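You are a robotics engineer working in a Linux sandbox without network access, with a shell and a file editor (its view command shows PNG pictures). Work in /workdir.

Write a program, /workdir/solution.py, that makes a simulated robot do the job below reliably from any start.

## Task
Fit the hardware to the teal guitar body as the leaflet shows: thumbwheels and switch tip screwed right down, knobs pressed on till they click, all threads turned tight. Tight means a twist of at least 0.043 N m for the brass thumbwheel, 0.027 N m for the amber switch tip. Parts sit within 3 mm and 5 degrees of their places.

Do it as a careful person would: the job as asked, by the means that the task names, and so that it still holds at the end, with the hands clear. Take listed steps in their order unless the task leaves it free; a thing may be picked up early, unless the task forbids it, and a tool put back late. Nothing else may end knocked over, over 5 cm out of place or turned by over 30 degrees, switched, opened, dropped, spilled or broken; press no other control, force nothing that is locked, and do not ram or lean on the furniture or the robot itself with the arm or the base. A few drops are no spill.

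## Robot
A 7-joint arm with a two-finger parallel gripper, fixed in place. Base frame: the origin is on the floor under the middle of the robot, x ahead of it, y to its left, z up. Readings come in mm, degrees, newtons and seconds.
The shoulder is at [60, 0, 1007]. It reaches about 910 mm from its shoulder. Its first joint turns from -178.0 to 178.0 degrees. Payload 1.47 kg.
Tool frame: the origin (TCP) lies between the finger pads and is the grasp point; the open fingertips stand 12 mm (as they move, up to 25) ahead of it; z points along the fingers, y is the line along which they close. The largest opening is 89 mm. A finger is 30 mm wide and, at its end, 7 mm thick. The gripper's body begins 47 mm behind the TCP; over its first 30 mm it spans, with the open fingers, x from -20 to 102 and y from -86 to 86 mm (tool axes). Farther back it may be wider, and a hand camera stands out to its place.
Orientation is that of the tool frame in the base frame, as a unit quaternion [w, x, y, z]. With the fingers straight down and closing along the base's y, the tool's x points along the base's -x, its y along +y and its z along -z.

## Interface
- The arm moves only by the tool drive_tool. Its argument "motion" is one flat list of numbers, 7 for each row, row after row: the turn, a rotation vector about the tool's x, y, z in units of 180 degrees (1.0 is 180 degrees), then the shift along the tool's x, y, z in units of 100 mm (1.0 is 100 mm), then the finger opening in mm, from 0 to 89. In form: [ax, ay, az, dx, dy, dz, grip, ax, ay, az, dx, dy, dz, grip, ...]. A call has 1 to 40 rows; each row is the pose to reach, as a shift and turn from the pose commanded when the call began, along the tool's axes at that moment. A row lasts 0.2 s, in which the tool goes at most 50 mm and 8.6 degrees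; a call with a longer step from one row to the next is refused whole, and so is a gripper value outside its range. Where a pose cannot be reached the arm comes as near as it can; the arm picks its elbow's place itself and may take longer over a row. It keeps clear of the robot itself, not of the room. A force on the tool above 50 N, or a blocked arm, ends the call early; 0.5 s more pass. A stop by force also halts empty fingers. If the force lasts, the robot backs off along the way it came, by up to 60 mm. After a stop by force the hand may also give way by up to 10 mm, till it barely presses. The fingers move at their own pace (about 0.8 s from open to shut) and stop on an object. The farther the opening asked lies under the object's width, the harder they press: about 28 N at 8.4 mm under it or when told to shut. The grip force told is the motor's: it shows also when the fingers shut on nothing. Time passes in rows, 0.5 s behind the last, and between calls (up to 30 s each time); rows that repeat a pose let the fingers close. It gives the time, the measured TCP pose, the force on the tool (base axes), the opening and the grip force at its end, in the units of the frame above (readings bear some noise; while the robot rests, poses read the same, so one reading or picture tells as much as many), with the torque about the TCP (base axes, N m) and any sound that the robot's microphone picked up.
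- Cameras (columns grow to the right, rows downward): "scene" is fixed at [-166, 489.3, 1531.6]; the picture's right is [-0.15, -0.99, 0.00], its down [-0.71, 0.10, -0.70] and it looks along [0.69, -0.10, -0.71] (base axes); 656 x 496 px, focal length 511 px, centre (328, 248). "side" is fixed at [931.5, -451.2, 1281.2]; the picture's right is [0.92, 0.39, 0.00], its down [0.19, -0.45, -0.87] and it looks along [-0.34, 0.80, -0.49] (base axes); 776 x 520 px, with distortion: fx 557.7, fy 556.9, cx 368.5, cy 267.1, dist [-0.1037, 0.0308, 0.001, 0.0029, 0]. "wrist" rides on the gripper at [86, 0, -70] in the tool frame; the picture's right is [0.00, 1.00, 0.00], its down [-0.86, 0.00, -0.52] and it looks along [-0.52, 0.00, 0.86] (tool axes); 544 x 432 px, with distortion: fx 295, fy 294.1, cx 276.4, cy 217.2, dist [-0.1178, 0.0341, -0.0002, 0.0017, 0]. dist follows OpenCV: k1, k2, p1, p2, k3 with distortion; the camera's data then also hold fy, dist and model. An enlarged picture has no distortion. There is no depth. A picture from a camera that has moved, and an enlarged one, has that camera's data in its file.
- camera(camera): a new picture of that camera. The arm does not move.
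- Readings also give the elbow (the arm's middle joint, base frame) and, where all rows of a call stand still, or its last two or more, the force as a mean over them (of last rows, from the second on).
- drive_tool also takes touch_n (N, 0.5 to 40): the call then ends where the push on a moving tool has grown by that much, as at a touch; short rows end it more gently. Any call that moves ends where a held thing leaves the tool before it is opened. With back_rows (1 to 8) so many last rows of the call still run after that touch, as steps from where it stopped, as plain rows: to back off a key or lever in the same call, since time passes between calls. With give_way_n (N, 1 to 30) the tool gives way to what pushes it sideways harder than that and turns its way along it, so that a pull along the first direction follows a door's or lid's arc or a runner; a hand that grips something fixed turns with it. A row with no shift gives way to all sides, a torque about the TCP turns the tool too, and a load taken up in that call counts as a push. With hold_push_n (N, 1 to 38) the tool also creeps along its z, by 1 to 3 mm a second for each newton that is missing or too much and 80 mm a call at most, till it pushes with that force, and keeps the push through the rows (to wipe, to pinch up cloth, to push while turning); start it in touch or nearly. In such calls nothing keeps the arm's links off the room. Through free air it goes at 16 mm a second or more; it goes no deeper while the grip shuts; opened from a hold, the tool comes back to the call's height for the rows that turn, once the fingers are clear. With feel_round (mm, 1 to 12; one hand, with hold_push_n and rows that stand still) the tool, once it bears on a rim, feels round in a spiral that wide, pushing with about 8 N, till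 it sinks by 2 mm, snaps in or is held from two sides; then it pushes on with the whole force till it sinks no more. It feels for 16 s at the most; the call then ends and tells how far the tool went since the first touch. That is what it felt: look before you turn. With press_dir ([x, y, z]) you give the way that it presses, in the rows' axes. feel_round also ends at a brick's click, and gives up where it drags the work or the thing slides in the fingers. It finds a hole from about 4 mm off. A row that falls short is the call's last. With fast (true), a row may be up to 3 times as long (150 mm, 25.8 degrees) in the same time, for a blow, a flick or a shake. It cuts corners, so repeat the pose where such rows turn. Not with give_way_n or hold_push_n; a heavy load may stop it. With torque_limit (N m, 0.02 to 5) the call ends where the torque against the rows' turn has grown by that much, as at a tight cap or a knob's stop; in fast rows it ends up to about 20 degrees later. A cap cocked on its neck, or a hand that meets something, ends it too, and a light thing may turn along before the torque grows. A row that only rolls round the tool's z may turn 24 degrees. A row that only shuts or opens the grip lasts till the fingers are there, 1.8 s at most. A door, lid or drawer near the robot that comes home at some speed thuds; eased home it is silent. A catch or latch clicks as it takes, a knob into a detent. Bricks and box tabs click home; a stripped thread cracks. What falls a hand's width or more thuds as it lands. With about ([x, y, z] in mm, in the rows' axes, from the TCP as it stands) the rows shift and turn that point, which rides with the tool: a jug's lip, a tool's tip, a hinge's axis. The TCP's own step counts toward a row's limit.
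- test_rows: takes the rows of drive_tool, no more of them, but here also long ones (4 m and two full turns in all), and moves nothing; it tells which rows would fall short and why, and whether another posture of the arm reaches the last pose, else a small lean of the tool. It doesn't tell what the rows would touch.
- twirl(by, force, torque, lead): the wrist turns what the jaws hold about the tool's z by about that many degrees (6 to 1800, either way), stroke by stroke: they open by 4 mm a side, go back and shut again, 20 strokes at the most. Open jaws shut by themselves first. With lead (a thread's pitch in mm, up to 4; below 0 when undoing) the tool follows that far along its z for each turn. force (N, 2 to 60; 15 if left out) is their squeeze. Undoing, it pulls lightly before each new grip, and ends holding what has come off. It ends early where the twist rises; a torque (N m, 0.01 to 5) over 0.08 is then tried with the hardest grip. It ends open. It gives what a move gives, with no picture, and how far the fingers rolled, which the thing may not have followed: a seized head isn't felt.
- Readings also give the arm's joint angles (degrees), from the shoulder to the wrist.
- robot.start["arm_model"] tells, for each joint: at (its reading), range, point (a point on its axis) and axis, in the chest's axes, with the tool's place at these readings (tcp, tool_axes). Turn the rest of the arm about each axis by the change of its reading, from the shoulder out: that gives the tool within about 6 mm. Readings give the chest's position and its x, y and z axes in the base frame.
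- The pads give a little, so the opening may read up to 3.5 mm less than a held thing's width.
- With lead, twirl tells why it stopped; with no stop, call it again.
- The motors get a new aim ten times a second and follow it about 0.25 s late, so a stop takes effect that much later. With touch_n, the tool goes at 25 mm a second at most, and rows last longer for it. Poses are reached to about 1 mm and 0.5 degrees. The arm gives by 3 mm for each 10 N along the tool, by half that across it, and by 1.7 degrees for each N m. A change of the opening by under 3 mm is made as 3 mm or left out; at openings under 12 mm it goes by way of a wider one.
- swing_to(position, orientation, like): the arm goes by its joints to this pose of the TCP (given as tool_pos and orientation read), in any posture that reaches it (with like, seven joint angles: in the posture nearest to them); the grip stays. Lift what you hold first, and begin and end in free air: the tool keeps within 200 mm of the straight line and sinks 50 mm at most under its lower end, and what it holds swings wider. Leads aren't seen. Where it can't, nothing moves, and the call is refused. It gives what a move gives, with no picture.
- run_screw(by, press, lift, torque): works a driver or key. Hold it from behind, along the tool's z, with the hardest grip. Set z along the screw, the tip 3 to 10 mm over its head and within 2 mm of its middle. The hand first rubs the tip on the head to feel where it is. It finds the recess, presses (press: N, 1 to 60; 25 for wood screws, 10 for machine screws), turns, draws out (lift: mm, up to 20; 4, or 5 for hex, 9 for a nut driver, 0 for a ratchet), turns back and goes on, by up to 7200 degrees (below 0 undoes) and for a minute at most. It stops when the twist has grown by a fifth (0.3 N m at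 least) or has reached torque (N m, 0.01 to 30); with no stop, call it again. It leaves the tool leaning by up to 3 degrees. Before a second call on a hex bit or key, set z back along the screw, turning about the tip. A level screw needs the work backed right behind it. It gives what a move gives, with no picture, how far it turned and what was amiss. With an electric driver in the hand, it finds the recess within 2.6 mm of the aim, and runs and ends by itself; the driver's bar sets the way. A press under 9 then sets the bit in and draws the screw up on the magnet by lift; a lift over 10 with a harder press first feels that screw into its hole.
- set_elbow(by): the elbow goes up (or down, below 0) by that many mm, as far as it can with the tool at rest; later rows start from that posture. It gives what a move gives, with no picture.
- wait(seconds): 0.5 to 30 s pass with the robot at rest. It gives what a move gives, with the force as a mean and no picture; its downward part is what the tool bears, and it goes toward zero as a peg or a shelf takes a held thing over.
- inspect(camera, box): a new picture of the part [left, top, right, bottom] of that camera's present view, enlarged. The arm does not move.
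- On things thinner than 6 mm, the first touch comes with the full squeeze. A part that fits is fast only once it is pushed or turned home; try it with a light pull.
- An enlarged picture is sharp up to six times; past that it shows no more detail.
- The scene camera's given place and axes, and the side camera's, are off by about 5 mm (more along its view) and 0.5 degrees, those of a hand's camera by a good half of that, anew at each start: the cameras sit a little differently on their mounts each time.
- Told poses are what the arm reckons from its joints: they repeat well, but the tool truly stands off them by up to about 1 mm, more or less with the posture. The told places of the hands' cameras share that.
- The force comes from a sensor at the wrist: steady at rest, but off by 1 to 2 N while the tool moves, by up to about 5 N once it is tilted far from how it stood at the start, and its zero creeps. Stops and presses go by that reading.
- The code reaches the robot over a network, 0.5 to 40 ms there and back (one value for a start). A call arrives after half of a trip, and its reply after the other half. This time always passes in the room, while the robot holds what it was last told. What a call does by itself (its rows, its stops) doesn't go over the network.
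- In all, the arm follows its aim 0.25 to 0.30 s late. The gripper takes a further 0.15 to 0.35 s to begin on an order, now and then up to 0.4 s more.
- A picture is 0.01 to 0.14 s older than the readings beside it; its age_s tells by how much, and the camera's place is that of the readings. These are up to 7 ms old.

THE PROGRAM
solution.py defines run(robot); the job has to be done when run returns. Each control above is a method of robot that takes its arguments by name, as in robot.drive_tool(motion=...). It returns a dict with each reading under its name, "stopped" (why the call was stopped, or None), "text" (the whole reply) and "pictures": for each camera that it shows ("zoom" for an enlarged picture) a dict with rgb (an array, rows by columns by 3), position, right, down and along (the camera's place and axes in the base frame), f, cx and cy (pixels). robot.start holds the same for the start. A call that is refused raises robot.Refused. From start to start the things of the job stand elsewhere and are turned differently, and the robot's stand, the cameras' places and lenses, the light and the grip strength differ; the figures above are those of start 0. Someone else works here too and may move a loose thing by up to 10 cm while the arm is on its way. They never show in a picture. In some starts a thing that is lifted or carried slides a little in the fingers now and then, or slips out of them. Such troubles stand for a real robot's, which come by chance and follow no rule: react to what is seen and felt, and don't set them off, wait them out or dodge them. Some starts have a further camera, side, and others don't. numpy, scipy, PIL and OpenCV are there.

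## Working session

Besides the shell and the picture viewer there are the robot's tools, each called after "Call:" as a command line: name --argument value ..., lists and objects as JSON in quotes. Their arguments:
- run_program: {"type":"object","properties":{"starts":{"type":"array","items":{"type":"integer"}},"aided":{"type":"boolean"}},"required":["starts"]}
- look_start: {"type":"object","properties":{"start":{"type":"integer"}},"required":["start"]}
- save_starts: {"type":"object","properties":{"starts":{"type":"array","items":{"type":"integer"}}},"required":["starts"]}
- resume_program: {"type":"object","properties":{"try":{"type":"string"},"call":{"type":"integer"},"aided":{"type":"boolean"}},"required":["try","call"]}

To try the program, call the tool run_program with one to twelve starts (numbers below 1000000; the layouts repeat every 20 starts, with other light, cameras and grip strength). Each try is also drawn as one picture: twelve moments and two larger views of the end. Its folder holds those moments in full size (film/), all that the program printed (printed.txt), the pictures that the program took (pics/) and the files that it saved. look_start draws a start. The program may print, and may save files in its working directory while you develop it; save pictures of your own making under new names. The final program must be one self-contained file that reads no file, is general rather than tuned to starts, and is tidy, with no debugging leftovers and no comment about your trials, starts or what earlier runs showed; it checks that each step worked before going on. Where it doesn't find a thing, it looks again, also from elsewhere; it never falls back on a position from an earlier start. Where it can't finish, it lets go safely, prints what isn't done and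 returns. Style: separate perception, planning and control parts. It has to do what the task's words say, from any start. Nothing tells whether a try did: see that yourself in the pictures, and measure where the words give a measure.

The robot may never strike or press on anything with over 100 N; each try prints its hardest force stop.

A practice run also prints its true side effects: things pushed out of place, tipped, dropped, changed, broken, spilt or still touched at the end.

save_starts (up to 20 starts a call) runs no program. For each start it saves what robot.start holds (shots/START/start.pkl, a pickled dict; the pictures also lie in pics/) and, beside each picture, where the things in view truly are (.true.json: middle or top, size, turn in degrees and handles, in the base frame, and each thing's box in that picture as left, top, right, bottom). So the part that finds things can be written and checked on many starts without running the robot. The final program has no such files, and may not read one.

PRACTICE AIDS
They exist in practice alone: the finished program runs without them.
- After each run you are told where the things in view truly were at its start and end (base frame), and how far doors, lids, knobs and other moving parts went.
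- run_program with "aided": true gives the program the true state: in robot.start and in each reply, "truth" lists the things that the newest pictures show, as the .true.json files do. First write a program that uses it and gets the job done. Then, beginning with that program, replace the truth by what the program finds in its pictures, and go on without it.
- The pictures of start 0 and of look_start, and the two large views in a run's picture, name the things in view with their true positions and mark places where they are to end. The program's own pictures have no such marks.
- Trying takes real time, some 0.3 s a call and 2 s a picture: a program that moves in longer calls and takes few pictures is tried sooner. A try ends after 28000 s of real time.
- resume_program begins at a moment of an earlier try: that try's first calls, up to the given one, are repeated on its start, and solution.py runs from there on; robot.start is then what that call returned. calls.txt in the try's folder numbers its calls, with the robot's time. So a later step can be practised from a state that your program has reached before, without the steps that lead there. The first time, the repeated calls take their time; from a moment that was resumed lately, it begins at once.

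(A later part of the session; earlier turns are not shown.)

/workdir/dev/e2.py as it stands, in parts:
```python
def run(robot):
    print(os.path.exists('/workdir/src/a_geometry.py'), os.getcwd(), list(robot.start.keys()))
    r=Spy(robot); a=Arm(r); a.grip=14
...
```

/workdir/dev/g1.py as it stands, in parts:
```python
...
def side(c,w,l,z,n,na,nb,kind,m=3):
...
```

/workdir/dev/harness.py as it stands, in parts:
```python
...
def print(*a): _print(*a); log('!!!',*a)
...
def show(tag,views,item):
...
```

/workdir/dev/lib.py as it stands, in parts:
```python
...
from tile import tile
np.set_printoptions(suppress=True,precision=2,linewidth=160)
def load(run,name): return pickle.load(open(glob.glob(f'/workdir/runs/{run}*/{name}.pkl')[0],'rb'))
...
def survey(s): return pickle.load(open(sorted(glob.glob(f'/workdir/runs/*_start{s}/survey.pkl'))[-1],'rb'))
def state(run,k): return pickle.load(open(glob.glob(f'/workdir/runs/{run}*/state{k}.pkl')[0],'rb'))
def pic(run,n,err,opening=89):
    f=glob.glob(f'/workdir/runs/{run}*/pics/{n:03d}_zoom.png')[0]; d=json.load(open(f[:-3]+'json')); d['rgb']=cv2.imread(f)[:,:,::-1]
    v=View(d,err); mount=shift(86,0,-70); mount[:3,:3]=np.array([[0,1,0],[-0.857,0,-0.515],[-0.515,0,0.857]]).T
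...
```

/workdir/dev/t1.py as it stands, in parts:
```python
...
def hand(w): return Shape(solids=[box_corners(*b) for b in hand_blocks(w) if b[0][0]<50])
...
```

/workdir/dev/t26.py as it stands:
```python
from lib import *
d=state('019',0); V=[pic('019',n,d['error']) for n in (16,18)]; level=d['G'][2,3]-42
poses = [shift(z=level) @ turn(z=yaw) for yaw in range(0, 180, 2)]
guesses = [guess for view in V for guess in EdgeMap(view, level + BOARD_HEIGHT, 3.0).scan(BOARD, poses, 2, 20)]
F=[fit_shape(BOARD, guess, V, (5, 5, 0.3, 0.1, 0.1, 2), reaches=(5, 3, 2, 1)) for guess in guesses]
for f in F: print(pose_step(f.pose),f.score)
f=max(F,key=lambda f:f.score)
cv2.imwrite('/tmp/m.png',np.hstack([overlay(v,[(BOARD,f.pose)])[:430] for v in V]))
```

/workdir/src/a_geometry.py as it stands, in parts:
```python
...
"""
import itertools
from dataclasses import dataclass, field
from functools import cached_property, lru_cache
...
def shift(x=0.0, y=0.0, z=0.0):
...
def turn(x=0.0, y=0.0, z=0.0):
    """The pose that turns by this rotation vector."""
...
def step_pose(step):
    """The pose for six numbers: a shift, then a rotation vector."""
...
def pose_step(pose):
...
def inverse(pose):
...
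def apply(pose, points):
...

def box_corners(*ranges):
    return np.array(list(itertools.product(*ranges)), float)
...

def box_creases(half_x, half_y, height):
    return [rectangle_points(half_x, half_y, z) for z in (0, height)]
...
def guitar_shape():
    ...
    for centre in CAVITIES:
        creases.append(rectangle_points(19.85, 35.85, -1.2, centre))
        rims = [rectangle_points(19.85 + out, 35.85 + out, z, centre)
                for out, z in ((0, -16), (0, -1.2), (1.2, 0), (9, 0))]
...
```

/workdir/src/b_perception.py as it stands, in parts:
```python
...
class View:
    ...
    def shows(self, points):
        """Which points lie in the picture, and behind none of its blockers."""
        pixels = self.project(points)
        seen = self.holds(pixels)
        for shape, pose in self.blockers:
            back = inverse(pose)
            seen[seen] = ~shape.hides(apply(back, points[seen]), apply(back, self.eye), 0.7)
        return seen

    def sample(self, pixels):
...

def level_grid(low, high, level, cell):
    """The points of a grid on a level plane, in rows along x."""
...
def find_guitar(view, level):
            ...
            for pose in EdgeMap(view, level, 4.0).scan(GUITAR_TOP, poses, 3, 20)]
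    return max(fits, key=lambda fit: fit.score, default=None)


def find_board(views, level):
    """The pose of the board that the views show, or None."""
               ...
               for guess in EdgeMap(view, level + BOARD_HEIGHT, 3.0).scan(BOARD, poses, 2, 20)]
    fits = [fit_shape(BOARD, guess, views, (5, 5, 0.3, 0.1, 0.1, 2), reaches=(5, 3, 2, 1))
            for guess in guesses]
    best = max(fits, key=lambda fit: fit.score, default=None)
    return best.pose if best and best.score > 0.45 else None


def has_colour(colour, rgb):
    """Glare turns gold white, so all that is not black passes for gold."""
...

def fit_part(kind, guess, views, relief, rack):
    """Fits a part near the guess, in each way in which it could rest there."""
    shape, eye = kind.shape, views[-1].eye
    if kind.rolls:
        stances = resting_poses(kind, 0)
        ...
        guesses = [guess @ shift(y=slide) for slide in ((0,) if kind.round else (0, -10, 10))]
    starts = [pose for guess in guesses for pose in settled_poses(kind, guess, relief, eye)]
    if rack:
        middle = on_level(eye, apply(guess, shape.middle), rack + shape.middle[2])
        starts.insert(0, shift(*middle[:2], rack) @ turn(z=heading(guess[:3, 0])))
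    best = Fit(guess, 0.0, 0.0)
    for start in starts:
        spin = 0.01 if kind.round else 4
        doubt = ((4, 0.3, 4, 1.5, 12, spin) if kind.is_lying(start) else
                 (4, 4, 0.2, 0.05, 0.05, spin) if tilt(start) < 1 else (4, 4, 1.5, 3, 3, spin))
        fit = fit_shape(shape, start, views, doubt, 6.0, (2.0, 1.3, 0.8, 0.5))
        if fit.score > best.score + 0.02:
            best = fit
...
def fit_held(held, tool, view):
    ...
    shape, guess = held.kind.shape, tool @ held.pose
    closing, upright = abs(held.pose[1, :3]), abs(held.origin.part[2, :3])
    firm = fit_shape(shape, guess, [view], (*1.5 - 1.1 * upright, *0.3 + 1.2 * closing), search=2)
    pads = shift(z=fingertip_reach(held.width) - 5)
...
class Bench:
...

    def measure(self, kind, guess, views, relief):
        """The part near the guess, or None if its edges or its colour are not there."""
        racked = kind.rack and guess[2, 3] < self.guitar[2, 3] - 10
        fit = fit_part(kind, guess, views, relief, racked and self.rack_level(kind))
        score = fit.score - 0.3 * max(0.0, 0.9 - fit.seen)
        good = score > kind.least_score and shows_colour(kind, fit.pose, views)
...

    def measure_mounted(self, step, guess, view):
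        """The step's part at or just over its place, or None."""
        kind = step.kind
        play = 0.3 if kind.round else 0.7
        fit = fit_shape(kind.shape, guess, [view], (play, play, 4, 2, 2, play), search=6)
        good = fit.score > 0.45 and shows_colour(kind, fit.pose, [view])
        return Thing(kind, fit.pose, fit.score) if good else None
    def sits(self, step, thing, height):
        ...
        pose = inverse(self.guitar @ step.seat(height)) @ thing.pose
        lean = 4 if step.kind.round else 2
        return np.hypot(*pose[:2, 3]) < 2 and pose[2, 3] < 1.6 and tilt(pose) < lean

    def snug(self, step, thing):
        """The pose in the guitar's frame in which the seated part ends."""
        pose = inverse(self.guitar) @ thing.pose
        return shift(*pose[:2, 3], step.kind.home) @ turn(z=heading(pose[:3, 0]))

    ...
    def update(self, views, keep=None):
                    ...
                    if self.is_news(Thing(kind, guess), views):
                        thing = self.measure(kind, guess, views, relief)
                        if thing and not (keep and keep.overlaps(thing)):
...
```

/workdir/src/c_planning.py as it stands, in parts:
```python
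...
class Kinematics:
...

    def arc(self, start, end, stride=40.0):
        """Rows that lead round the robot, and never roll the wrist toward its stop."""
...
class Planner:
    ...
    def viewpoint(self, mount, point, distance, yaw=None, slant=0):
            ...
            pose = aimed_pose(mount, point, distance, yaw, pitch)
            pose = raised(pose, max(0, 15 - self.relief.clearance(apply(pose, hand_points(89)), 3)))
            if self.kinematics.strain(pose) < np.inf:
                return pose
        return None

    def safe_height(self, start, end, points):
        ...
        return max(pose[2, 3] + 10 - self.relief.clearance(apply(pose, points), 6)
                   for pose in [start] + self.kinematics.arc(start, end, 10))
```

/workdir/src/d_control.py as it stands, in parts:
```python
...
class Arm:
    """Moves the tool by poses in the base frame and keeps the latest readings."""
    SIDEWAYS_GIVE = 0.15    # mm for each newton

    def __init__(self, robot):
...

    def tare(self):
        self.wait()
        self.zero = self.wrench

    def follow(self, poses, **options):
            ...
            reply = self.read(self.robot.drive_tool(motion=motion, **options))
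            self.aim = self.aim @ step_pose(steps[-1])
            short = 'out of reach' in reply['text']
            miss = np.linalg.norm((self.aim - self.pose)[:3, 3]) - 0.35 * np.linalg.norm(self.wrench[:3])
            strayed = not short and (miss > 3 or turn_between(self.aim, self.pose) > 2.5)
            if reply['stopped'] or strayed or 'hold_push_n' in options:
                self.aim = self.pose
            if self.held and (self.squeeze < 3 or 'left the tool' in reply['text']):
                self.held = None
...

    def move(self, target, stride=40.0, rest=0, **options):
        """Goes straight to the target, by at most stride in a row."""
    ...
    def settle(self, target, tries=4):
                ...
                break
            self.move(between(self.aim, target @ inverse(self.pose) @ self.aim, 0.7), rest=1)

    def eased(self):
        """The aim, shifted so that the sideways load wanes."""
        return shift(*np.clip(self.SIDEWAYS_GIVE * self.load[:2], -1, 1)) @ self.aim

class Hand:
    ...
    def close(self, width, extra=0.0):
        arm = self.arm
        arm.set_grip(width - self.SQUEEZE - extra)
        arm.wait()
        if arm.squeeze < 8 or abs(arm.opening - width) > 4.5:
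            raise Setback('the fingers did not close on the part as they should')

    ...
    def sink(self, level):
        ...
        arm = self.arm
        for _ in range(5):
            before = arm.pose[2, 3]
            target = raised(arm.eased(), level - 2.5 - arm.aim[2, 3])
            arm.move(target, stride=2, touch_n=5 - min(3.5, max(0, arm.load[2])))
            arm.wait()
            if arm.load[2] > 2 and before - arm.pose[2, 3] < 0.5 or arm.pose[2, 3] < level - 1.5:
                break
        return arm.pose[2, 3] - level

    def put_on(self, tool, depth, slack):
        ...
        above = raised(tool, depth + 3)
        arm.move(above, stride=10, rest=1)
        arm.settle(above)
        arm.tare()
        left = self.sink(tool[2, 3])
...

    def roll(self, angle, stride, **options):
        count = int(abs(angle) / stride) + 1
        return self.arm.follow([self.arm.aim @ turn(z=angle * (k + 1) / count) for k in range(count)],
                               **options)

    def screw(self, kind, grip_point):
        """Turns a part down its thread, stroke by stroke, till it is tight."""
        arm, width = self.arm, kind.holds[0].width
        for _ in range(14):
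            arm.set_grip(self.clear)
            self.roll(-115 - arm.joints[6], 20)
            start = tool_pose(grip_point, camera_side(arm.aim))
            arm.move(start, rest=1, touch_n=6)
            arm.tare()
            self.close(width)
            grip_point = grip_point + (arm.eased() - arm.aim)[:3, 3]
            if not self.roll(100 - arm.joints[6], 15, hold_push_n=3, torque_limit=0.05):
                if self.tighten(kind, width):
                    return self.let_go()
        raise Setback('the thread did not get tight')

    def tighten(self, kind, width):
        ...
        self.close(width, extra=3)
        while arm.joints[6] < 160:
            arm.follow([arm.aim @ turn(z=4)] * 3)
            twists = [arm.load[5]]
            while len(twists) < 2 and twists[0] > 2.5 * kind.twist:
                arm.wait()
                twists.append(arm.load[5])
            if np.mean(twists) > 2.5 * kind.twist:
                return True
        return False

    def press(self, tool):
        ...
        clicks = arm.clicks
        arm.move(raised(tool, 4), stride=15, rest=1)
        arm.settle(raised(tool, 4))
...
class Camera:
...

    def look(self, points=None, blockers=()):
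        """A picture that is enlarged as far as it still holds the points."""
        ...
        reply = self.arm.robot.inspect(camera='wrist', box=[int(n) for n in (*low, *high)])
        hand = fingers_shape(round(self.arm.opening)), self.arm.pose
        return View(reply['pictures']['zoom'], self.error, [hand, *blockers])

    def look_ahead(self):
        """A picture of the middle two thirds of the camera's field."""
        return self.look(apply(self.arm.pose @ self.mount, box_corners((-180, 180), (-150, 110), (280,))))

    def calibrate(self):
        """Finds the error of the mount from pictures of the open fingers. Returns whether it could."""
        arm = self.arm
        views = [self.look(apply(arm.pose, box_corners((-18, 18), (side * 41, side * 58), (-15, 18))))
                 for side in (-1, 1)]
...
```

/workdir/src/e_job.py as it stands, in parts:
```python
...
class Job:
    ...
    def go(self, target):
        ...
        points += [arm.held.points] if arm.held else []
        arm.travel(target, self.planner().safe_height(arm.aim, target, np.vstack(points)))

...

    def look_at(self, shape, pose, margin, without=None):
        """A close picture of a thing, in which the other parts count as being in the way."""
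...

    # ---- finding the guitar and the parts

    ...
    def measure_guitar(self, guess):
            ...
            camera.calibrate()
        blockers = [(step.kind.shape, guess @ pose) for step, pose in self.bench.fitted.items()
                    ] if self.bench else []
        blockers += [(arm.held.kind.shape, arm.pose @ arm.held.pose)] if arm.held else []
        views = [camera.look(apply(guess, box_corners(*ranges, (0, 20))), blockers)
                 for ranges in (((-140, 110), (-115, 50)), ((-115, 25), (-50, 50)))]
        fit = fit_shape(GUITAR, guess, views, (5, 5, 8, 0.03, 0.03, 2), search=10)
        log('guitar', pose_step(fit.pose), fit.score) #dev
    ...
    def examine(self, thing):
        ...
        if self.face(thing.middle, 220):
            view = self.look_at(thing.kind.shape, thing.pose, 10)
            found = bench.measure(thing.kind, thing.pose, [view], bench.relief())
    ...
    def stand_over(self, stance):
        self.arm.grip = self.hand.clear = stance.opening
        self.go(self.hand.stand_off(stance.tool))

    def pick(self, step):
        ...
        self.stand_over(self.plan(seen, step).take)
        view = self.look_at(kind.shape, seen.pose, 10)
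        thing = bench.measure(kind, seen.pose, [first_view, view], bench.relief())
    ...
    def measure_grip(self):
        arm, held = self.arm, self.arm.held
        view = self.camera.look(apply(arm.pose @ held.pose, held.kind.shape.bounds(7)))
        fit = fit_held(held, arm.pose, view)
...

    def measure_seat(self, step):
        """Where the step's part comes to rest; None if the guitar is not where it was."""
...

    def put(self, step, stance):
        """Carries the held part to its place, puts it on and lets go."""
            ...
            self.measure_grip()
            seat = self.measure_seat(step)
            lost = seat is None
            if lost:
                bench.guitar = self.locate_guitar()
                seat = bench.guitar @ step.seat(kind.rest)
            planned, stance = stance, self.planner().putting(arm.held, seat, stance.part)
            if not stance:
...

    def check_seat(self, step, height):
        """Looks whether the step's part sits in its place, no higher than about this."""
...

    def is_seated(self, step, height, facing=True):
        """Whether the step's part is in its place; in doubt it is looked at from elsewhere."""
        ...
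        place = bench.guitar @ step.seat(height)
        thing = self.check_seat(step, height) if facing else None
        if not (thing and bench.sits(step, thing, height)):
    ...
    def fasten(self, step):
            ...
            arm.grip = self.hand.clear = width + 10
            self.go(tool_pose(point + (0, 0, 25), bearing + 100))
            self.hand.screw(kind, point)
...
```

View /tmp/m.png

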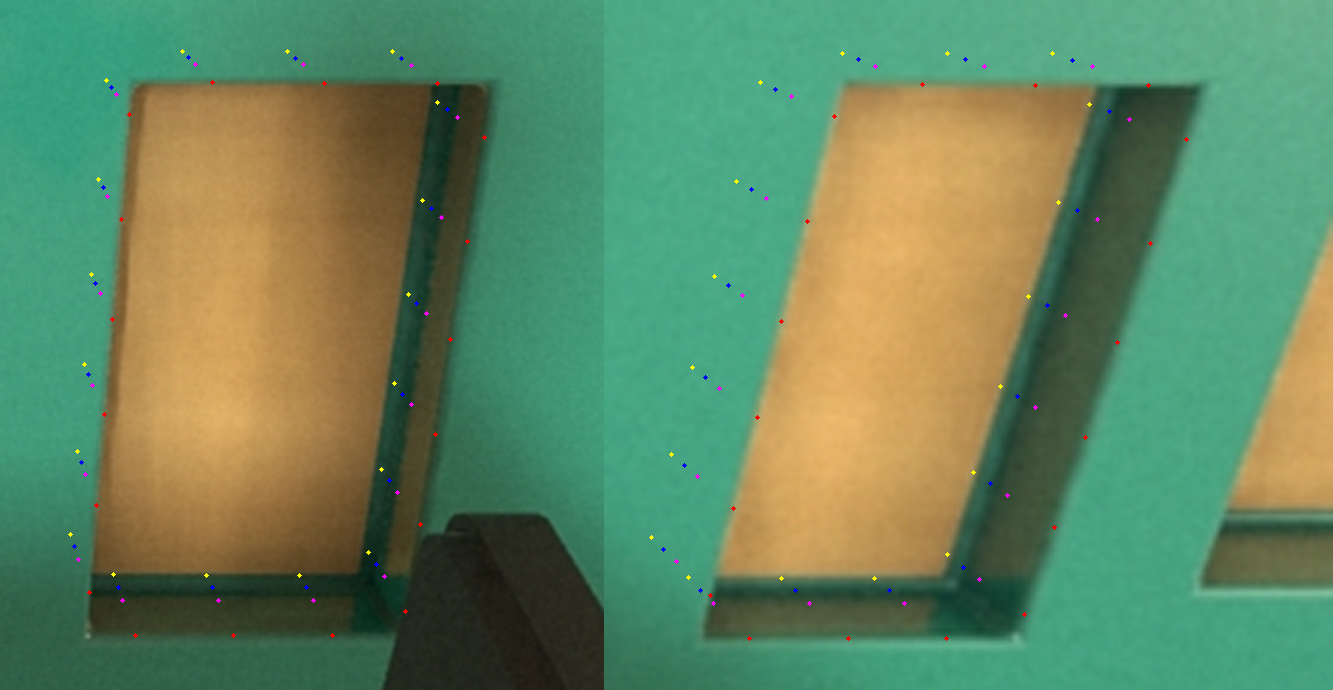

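```bash
cd /workdir/dev; head -20 ../runs/019_start4/log.txt | grep '^   \[' | cut -c1-150|tail -6; sed -n 10,22p ../runs/019_start4/calls.txt | cut -c1-100; ls ../runs/019_start4/pics | sed -n 23,32p | tr '\n' ' '
```

```text
   [11] drive 16r g89.0 t12.5 p[359.2,-457.8,918.0] F[-0.8,-0.2,0.1] T0.01 w88.9/0.0 q[-30,14,-36,114,40,51,-91] 
   [13] drive 6r g89.0 t14.3 p[469.6,-454.0,917.8] F[-0.7,-0.3,0.1] T0.03 w88.9/0.1 q[-27,24,-31,102,42,51,-82] 
   [15] drive 26r g89.0 t20.4 p[449.9,205.1,917.0] F[-0.8,-0.4,0.2] T0.04 w88.9/0.0 q[18,-14,13,148,-19,26,45] 
   [17] drive 6r g89.0 t22.2 p[340.9,202.3,916.3] F[-0.8,-0.2,0.2] T0.02 w88.9/0.0 q[27,-35,16,163,-11,33,49] 
   [19] drive 7r g89.0 t46.3 p[402.6,160.0,871.8] F[-0.8,-1.2,0.0] T0.07 w88.9/0.2 q[28,-21,-8,170,-20,0,14] 
   [22] drive 8r g32.0 t52.0 p[435.6,175.7,827.3] F[0.1,-0.3,0.0] T0.0 w32.0/0.0 q[46,3,-21,139,2,38,-6] 
10 8.6 s inspect
11 12.5 s drive_tool
12 12.5 s inspect
13 14.3 s drive_tool
14 14.3 s inspect
15 20.4 s drive_tool
16 20.4 s inspect
17 22.2 s drive_tool
18 22.2 s inspect
19 46.3 s drive_tool
20 46.3 s inspect
21 46.4 s inspect
22 52.0 s drive_tool
019_zoom.json 019_zoom.png 021_zoom.json 021_zoom.png 024_zoom.json 024_zoom.png 025_zoom.json 025_zoom.png 028_zoom.json 028_zoom.png 
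```

```bash
cd /workdir/dev; python3 - <<'E'
s=open('lib.py').read()
s=s.replace("""    f=glob.glob(f'/workdir/runs/{run}*/pics/{n:03d}_zoom.png')[0];""","""    R=glob.glob(f'/workdir/runs/{run}*')[0]; calls=[int(l.split()[0]) for l in open(R+'/calls.txt') if l.strip().endswith('inspect')]
    fs=sorted(glob.glob(R+'/pics/*_zoom.png'),key=lambda f:int(os.path.basename(f).split('_')[0])); f=fs[calls[-len(fs):].index(n)];""")
open('lib.py','w').write(s)
E
python3 t26.py
```

```text
[420.82 214.96 739.63  -0.02   0.    93.13] 0.41547533851372137
[461.42 217.   739.87  -0.03  -0.02  93.03] 0.35295785051122264
[353.54 211.18 739.92   0.02   0.03  93.09] 0.3669258283327136
[420.85 214.96 739.63  -0.02  -0.    93.13] 0.4060416479131326
```

View /tmp/m.png

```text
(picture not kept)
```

```bash
cd /workdir && python3 - <<'E'
def sub(p,pairs):
    s=open(p).read()
    for a,b in pairs:
        assert s.count(a)==1,(p,a,s.count(a))
        s=s.replace(a,b)
    open(p,'w').write(s)

sub('src/a_geometry.py',[
('''        creases.append(rectangle_points(19.85, 35.85, -1.2, centre))
''','''        creases += [rectangle_points(19.85, 35.85, -1.2, centre), rectangle_points(17.7, 33.7, -12, centre)]
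'''),
('''def box_creases(''','''class Assembly:
    """Shapes that are fixed to one another, each with its pose."""

    def __init__(self, members):
        self.members = members

    def contour(self, eye):
        contours = []
        for member in self.members:
            shape, pose = member
            points, directions = shape.contour(apply(inverse(pose), eye))
            points, directions = apply(pose, points), directions @ pose[:3, :3].T
            seen = ~hidden_by([other for other in self.members if other is not member], points, eye)
            contours.append((points[seen], directions[seen]))
        return tuple(map(np.vstack, zip(*contours)))


def hidden_by(blockers, points, eye):
    """Which points lie behind any of the shapes, each given with its pose."""
    hidden = np.zeros(len(points), bool)
    for shape, pose in blockers:
        back = inverse(pose)
        hidden[~hidden] = shape.hides(apply(back, points[~hidden]), apply(back, eye), 0.7)
    return hidden


def box_creases('''),
])

sub('src/b_perception.py',[
('''        pixels = self.project(points)
        seen = self.holds(pixels)
        for shape, pose in self.blockers:
            back = inverse(pose)
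            seen[seen] = ~shape.hides(apply(back, points[seen]), apply(back, self.eye), 0.7)
        return seen
''','''        seen = self.holds(self.project(points))
        seen[seen] = ~hidden_by(self.blockers, points[seen], self.eye)
        return seen

    def behind(self, blockers):
        """The same view, with more things in the way."""
        view = copy.copy(self)
        view.blockers = self.blockers + list(blockers)
        return view
'''),
('''def level_grid(''','''def refit_each(shape, fit, views):
    """Scores a fit in each view apart, as the arm's postures put them a millimetre out.

    The pose is the one that suits the last view.
    """
    fits = [fit_shape(shape, fit.pose, [view], (1, 1, 0.7, 0.1, 0.1, 0.1), reaches=(1.5, 0.8, 0.5))
            for view in views]
    if not fit.seen:
        return fit
    return Fit(fits[-1].pose, np.average([f.score for f in fits], weights=[f.seen + 1e-6 for f in fits]),
               fit.seen)


def level_grid('''),
('''    fits = [fit_shape(BOARD, guess, views, (5, 5, 0.3, 0.1, 0.1, 2), reaches=(5, 3, 2, 1))
            for guess in guesses]
    best = max(fits, key=lambda fit: fit.score, default=None)
''','''    fits = [fit_shape(BOARD, guess, views, (5, 5, 1, 0.1, 0.1, 2), reaches=(5, 3, 2, 1))
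            for guess in guesses]
    best = max((refit_each(BOARD, fit, views) for fit in fits), key=lambda fit: fit.score, default=None)
    log('board', best and best.score) #dev
'''),
('''    return best.pose if best and best.score > 0.45 else None''',
 '''    if not best or best.score < 0.5:
        return None
    return shift(*best.pose[:2, 3], level) @ turn(z=heading(best.pose[:3, 0]))'''),
('''def fit_part(kind, guess, views, relief, rack):
    """Fits a part near the guess, in each way in which it could rest there."""
    shape, eye = kind.shape, views[-1].eye
''','''def likely_poses(kind, guess, relief, eye):
    """The ways in which a part that was sighted at the guess could rest there."""
    shape = kind.shape
'''),
('''    starts = [pose for guess in guesses for pose in settled_poses(kind, guess, relief, eye)]
    if rack:
        middle = on_level(eye, apply(guess, shape.middle), rack + shape.middle[2])
        starts.insert(0, shift(*middle[:2], rack) @ turn(z=heading(guess[:3, 0])))
    best = Fit(guess, 0.0, 0.0)
    for start in starts:
''','''    return [pose for guess in guesses for pose in settled_poses(kind, guess, relief, eye)]


def fit_part(kind, starts, views, close):
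    """The best fit of a part from any of these poses."""
    best = Fit(starts[0], 0.0, 0.0)
    for start in starts:
'''),
('''        fit = fit_shape(shape, start, views, doubt, 6.0, (2.0, 1.3, 0.8, 0.5))
''','''        fit = fit_shape(kind.shape, start, views, doubt, 6.0, (2.0, 1.3, 0.8, 0.5))
        if close and len(views) > 1:
            fit = refit_each(kind.shape, fit, views)
'''),
('''    def measure(self, kind, guess, views, relief):
        """The part near the guess, or None if its edges or its colour are not there."""
        racked = kind.rack and guess[2, 3] < self.guitar[2, 3] - 10
        fit = fit_part(kind, guess, views, relief, racked and self.rack_level(kind))
''','''    def measure(self, kind, guess, views, relief, close=True):
        """The part near the guess, or None if its edges or its colour are not there."""
        eye, middle = views[-1].eye, apply(guess, kind.shape.middle)
        starts = likely_poses(kind, guess, relief, eye)
        levels = [self.rack_level(kind)] if kind.rack and middle[2] < self.guitar[2, 3] - 5 else []
        places = [apply(self.guitar, (*step.place, 0)) for step in STEPS if step.kind is kind]
        if min(np.hypot(*(place - middle)[:2]) for place in places) < 15:
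            levels += [self.guitar[2, 3] + kind.rest]
            starts += [guess]
        starts = [shift(*on_level(eye, middle, level + kind.shape.middle[2])[:2], level)
                  @ turn(z=heading(guess[:3, 0])) for level in levels] + starts
        fit = fit_part(kind, starts, views, close)
'''),
('''                        thing = self.measure(kind, guess, views, relief)''','''                        thing = self.measure(kind, guess, views, relief, close=False)'''),
('''    def measure_mounted(self, step, guess, view):
        """The step's part at or just over its place, or None."""
        kind = step.kind
        play = 0.3 if kind.round else 0.7
        fit = fit_shape(kind.shape, guess, [view], (play, play, 4, 2, 2, play), search=6)
''','''    def blockers(self, without=None):
        return [(thing.kind.shape, thing.pose) for thing in self.mounted(without)]

    def assembly(self, without=None):
        """The guitar with what is fitted to it."""
        return Assembly([(GUITAR, np.eye(4))] + [(step.kind.shape, pose) for step, pose in self.fitted.items()
                                                 if step is not without])

    def track_guitar(self, view, without=None):
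        """Corrects the guitar's pose from a close view of some of it. Returns whether it was there."""
        fit = fit_shape(self.assembly(without), self.guitar, [view], (2, 2, 0.1, 0.01, 0.01, 0.3), search=5)
        log('track', pose_step(inverse(self.guitar) @ fit.pose), fit.score) #dev
        show('track', [view], (self.assembly(without), fit.pose)) #dev
        if fit.score > 0.4:
            self.guitar = fit.pose
        return fit.score > 0.4

    def measure_seat(self, step, view):
        """Where the step's part comes to rest, from the very edges that it goes onto."""
        base = step.around
        shape, guess = (base.kind.shape, self.guitar @ self.fitted[base]) if base else (GUITAR, self.guitar)
        view = view.behind(self.blockers(base) + [(GUITAR, self.guitar)] * bool(base))
        fit = fit_shape(shape, guess, [view], (1, 1, 0.1, 0.01, 0.01, 0.7 if base else 0.15))
        log('seat', pose_step(inverse(guess) @ fit.pose), fit.score) #dev
        pose = fit.pose if fit.score > 0.4 else guess
        return raised(pose, step.kind.rest - base.kind.home) if base else pose @ step.seat(step.kind.rest)

    def measure_mounted(self, step, height, view):
        """The step's part in its place at about this height, or just over it; or None."""
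        kind = step.kind
        self.track_guitar(view.behind([(kind.shape, self.guitar @ step.seat(height))]), step)
        view = view.behind(self.blockers(step) + [(GUITAR, self.guitar)])
        play = 0.3 if kind.round else 0.7
        fit = fit_shape(kind.shape, self.guitar @ step.seat(height), [view], (play, play, 4, 2, 2, play), search=6)
        log('check', pose_step(inverse(self.guitar @ step.seat(height)) @ fit.pose), fit.score) #dev
        show('check', [view], (kind.shape, fit.pose)) #dev
'''),
('''        lean = 4 if step.kind.round else 2
        return np.hypot(*pose[:2, 3]) < 2 and pose[2, 3] < 1.6 and tilt(pose) < lean''',
'''        return np.hypot(*pose[:2, 3]) < 3.5 and pose[2, 3] < 2.2 and tilt(pose) < 5'''),
])
sub('src/a_geometry.py',[('import itertools\nfrom dataclasses import dataclass, field','import copy\nimport itertools\nfrom dataclasses import dataclass')])

sub('src/c_planning.py',[
('''            pose = raised(pose, max(0, 15 - self.relief.clearance(apply(pose, hand_points(89)), 3)))
            if self.kinematics.strain(pose) < np.inf:
                return pose
''','''            lift = max(0, 15 - self.relief.clearance(apply(pose, hand_points(89)), 8))
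            if lift < 60 and self.kinematics.strain(raised(pose, lift)) < np.inf:
                return raised(pose, lift)
'''),
('''                   for pose in [start] + self.kinematics.arc(start, end, 10))
''','''                   for pose in [start] + self.kinematics.arc(start, end, 10))

    def legs(self, start, end, points):
        """The poses to pass, each with the height at which to go there.

        Where something tall is in the way, the way leads past it on the robot's side.
        """
        ways = [[start, end], [start, *map(self.kinematics.drawn_in, (start, end)), end]]
        ways = ([(b, self.safe_height(a, b, points)) for a, b in zip(way, way[1:])] for way in ways)
        direct = next(ways)
        return direct if direct[0][1] < max(start[2, 3], end[2, 3]) + 100 else next(ways)
'''),
('''    def arc(self, start''','''    def drawn_in(self, pose, radius=450.0):
        """The pose, moved toward the robot till it is within the radius."""
        out = (pose[:3, 3] - self.shoulder) * (1, 1, 0)
        return shift(*unit(out) * min(0, radius - np.linalg.norm(out))) @ pose

    def arc(self, start'''),
])

sub('src/d_control.py',[
('''    SIDEWAYS_GIVE = 0.15    # mm for each newton
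''','''    GIVE_ALONG, GIVE_ACROSS = 0.3, 0.15     # mm for each newton
'''),
('self.SIDEWAYS_GIVE','self.GIVE_ACROSS'),
('''    def tare(self):
        self.wait()
        self.zero''','''    def tare(self):
        self.zero'''),
('''            self.aim = self.aim @ step_pose(steps[-1])
            short = 'out of reach' in reply['text']
            miss = np.linalg.norm((self.aim - self.pose)[:3, 3]) - 0.35 * np.linalg.norm(self.wrench[:3])
            strayed = not short and (miss > 3 or turn_between(self.aim, self.pose) > 2.5)
            if reply['stopped'] or strayed or 'hold_push_n' in options:
                self.aim = self.pose
''','''            short = 'out of reach' in reply['text']
            self.aim = self.commanded(self.aim @ step_pose(steps[-1]), reply['text'], short, options)
'''),
('''    def move(self, target, stride''','''    def commanded(self, target, text, short, options):
        """The pose that the robot aims at after a call toward the target."""
        miss = (self.pose - target)[:3, 3]
        if 'now the measured one' in text or 'feel_round' in options:
            return self.pose
        if "on the row's line" in text:
            way = unit((target - self.aim)[:3, 3])
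            target = shift(*way * (miss @ way)) @ target
        elif 'hold_push_n' in options:
            target = raised(target, miss[2] - self.GIVE_ALONG * self.load[2])
        miss = np.linalg.norm((self.pose - target)[:3, 3]) - self.GIVE_ALONG * np.linalg.norm(self.wrench[:3])
        strayed = miss > 3 or turn_between(target, self.pose) > 2.5
        return self.pose if strayed and not short else target

    def move(self, target, stride'''),
('''        arm.set_grip(width - self.SQUEEZE - extra)
        arm.wait()
''','''        arm.set_grip(width - self.SQUEEZE - extra)
        if arm.squeeze < 8:
            arm.wait()
'''),
('''        for _ in range(5):
            before = arm.pose[2, 3]
            target = raised(arm.eased(), level - 2.5 - arm.aim[2, 3])
            arm.move(target, stride=2, touch_n=5 - min(3.5, max(0, arm.load[2])))
            arm.wait()
            if arm.load[2] > 2 and before - arm.pose[2, 3] < 0.5 or arm.pose[2, 3] < level - 1.5:
                break
''','''        for count in range(5):
            before = arm.pose[2, 3]
            arm.move(raised(arm.eased(), level - 2.5 - arm.aim[2, 3]), stride=2, touch_n=5)
            arm.wait()
            if arm.pose[2, 3] < level or count and before - arm.pose[2, 3] < 0.5:
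                break
'''),
('''        arm.move(above, stride=10, rest=1)
        arm.settle(above)
''','''        arm.move(above, stride=10, rest=2)
        arm.settle(above)
'''),
('''    def roll(self, angle, stride, **options):
        count = int(abs(angle) / stride) + 1
        return self.arm.follow([self.arm.aim @ turn(z=angle * (k + 1) / count) for k in range(count)],
                               **options)

''','''    def stroke(self, start, joint, stride):
        """Rows that roll the tool from the start till its last joint stands at this angle."""
        angle = joint - self.arm.joints[6]
        return [start @ turn(z=turned) for turned in np.linspace(0, angle, int(abs(angle) / stride) + 2)]

'''),
('''        for _ in range(14):
            arm.set_grip(self.clear)
            self.roll(-115 - arm.joints[6], 20)
            start = tool_pose(grip_point, camera_side(arm.aim))
            arm.move(start, rest=1, touch_n=6)
            arm.tare()
''','''        if not self.reach(tool_pose(grip_point, camera_side(arm.aim))):
            raise Setback(f'the fingers do not get round the {kind.name}')
        for _ in range(14):
            rows = self.stroke(tool_pose(grip_point, camera_side(arm.aim)), -115, 20)
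            arm.follow(rows + rows[-1:] * 2)
            arm.tare()
'''),
('''            if not self.roll(100 - arm.joints[6], 15, hold_push_n=3, torque_limit=0.05):
                if self.tighten(kind, width):
                    return self.let_go()
''','''            if not arm.follow(self.stroke(arm.aim, 105, 15)[1:], hold_push_n=3, torque_limit=0.05):
                if self.tighten(kind, width):
                    return self.let_go()
            arm.set_grip(self.clear)
'''),
('''        while arm.joints[6] < 160:
            arm.follow([arm.aim @ turn(z=4)] * 3)
            twists = [arm.load[5]]
            while len(twists) < 2 and twists[0] > 2.5 * kind.twist:
                arm.wait()
                twists.append(arm.load[5])
            if np.mean(twists) > 2.5 * kind.twist:
                return True
        return False
''','''        slack = 0
        while slack < 6 and arm.joints[6] < 160:
            arm.follow([arm.aim @ turn(z=4)] * 3)
            twist = arm.load[5]
            slack += twist < 0.035
            if twist > 2.5 * kind.twist:
                arm.wait()
                if (twist + arm.load[5]) / 2 > 2.5 * kind.twist:
                    return True
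        return False
'''),
('''        arm.move(raised(tool, 4), stride=15, rest=1)''','''        arm.move(raised(tool, 4), stride=15, rest=2)'''),
('''self.pose) @ self.aim, 0.7), rest=1)''','''self.pose) @ self.aim, 0.7), rest=2)'''),
('''    def look(self, points=None, blockers=()):''','''    def look(self, points=None):'''),
('''        hand = fingers_shape(round(self.arm.opening)), self.arm.pose
        return View(reply['pictures']['zoom'], self.error, [hand, *blockers])''',
'''        return View(reply['pictures']['zoom'], self.error,
                    [(fingers_shape(round(self.arm.opening)), self.arm.pose)])

    def look_at(self, shape, pose, margin):
        return self.look(apply(pose, shape.bounds(margin)))

    def look_past(self, points):
        """A picture in which what the hand holds counts as being in the way."""
        held = self.arm.held
        return self.look(points).behind([(held.kind.shape, self.arm.pose @ held.pose)] if held else [])'''),
])

s=open('src/e_job.py').read()
a=s.index('    def look_at(self'); b=s.index('    # ---- finding')
s=s[:a]+s[b:]
a=s.index('    def measure_seat'); b=s.index('    def put(self')
s=s[:a]+s[b:]
a=s.index('    def check_seat'); b=s.index('    def is_seated')
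s=s[:a]+'''    def look_at_place(self, step, height):
        view = self.camera.look_at(step.kind.shape, self.bench.guitar @ step.seat(height), 22)
        return self.bench.measure_mounted(step, height, view)

'''+s[b:]
s=s.replace('self.check_seat(','self.look_at_place(')
open('src/e_job.py','w').write(s)
sub('src/e_job.py',[
('''        arm.travel(target, self.planner().safe_height(arm.aim, target, np.vstack(points)))''',
'''        for pose, height in self.planner().legs(arm.aim, target, np.vstack(points)):
            arm.travel(pose, height)'''),
('''        blockers = [(step.kind.shape, guess @ pose) for step, pose in self.bench.fitted.items()
                    ] if self.bench else []
        blockers += [(arm.held.kind.shape, arm.pose @ arm.held.pose)] if arm.held else []
        views = [camera.look(apply(guess, box_corners(*ranges, (0, 20))), blockers)
''','''        views = [camera.look_past(apply(guess, box_corners(*ranges, (0, 20))))
'''),
('''        fit = fit_shape(GUITAR, guess, views, (5, 5, 8, 0.03, 0.03, 2), search=10)''',
'''        shape = self.bench.assembly() if self.bench else GUITAR
        fit = fit_shape(shape, guess, views, (5, 5, 8, 0.01, 0.01, 2), search=10)'''),
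('''            view = self.look_at(thing.kind.shape, thing.pose, 10)''','''            view = self.camera.look_at(thing.kind.shape, thing.pose, 10).behind(bench.blockers())'''),
('''        view = self.look_at(kind.shape, seen.pose, 10)''','''        view = self.camera.look_at(kind.shape, seen.pose, 10).behind(bench.blockers())'''),
('''        view = self.camera.look(apply(arm.pose @ held.pose, held.kind.shape.bounds(7)))''','''        view = self.camera.look_at(held.kind.shape, arm.pose @ held.pose, 7)'''),
('''            seat = self.measure_seat(step)
            lost = seat is None
            if lost:
                bench.guitar = self.locate_guitar()
                seat = bench.guitar @ step.seat(kind.rest)
''','''            view = self.camera.look_past(apply(bench.guitar @ step.seat(kind.rest), kind.shape.bounds(20)))
            lost = not bench.track_guitar(view)
            if lost:
                bench.guitar = self.locate_guitar()
            seat = bench.guitar @ step.seat(kind.rest) if lost else bench.measure_seat(step, view)
'''),
('''            self.go(tool_pose(point + (0, 0, 25), bearing + 100))''','''            self.go(tool_pose(point + (0, 0, 25), bearing + 110))'''),
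('''        self.hand.clear = stance.opening
        arm.tare()''','''        self.hand.clear = stance.opening
        arm.wait()
        arm.tare()'''),
])
sub('src/b_perception.py',[
('''    return max(fits, key=lambda fit: fit.score, default=None)


def find_board''','''    best = max(fits, key=lambda fit: fit.score, default=None)
    return best and Fit(upright(best.pose), best.score, best.seen)


def find_board'''),
('''    return shift(*best.pose[:2, 3], level) @ turn(z=heading(best.pose[:3, 0]))''','''    return upright(best.pose, level)'''),
('''        pose = inverse(self.guitar) @ thing.pose
        return shift(*pose[:2, 3], step.kind.home) @ turn(z=heading(pose[:3, 0]))''','''        return upright(inverse(self.guitar) @ thing.pose, step.kind.home)'''),
('''    closing, upright = abs''','''    closing, gauged = abs'''),('1.1 * upright','1.1 * gauged'),
])
sub('src/a_geometry.py',[('''def box_corners(''','''def upright(pose, level=None):
    """The pose without its tilt, and at this level."""
    return shift(*pose[:2, 3], pose[2, 3] if level is None else level) @ turn(z=heading(pose[:3, 0]))


def box_corners(''')])
E
sed -i 's/^np.set_printoptions(suppress=True,precision=2,linewidth=160)/&\nlog=lambda *a:None; show=lambda *a:None/' dev/lib.py
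grep -h "commanded pose" runs/019_start4/../0{08,12}*/printed.txt | grep -o "the commanded pose[^']*'\?s\? \?[a-z ,]*" | sort | uniq -c
cd dev; cat > t26.py <<'E'
from lib import *
log=print
for s in (20,21,22,23,24,25,26,27,28,29,30,31,34,37,38,39):
    d=survey(s); V=[view(v,d['error']) for v in d['survey']]; G=d['G']; out=[]; log=lambda *a:out.append(round(a[1],2))
    for k in (0,2): find_board(V[k:k+2],G[2,3]-42)
    f=fit_shape(GUITAR,upright(G)@shift(2,-2,2),[view(v,d['error']) for v in d['cal']],(5,5,8,.01,.01,2),search=10)
    print(s,out,pose_step(inverse(G)@f.pose),f.pose[2,3].round(2),round(f.score,2))
d=state('019',0); V=[pic('019',n,d['error']) for n in (16,18)]; log=print; find_board(V,d['G'][2,3]-42)
E
python3 t26.py
```

```text
      1 the commanded pose is now the measured one
      1 the commanded pose is now the measured one'
     16 the commanded pose now lies on the row's line, as far along as the tool got
20 [] [-0.01 -0.02 -0.02 -0.01  0.02 -0.01] 782.06 0.84
21 [] [-0.   -0.04  0.02 -0.    0.01 -0.02] 781.95 0.85
22 [] [-0.03 -0.05 -0.08  0.01  0.02 -0.01] 782.21 0.86
23 [] [-0.    0.01  0.08  0.    0.07 -0.03] 781.75 0.84
24 [] [-0.   -0.03 -0.02 -0.01  0.01 -0.01] 781.62 0.83
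25 [] [-0.01  0.   -0.01 -0.    0.05 -0.01] 782.19 0.82
26 [] [ 0.01 -0.02 -0.03 -0.01 -0.   -0.01] 782.09 0.83
27 [] [ 0.   -0.02 -0.01  0.    0.   -0.01] 781.95 0.85
28 [] [-0.01 -0.02 -0.01  0.    0.03 -0.02] 782.11 0.83
29 [] [ 0.    0.03  0.08 -0.02  0.05 -0.01] 782.18 0.78
30 [] [-0.02 -0.14 -0.3  -0.01 -0.02 -0.  ] 780.95 0.8
31 [] [-0.01 -0.04 -0.03  0.   -0.   -0.01] 782.06 0.83
34 [] [-0.01 -0.03 -0.06  0.01  0.02 -0.01] 782.08 0.87
37 [] [ 0.01  0.    0.02 -0.01  0.03 -0.01] 782.03 0.83
38 [] [-0.    0.   -0.03 -0.    0.04 -0.01] 781.55 0.86
39 [] [-0.02 -0.03 -0.06  0.    0.02 -0.  ] 782.19 0.85
```

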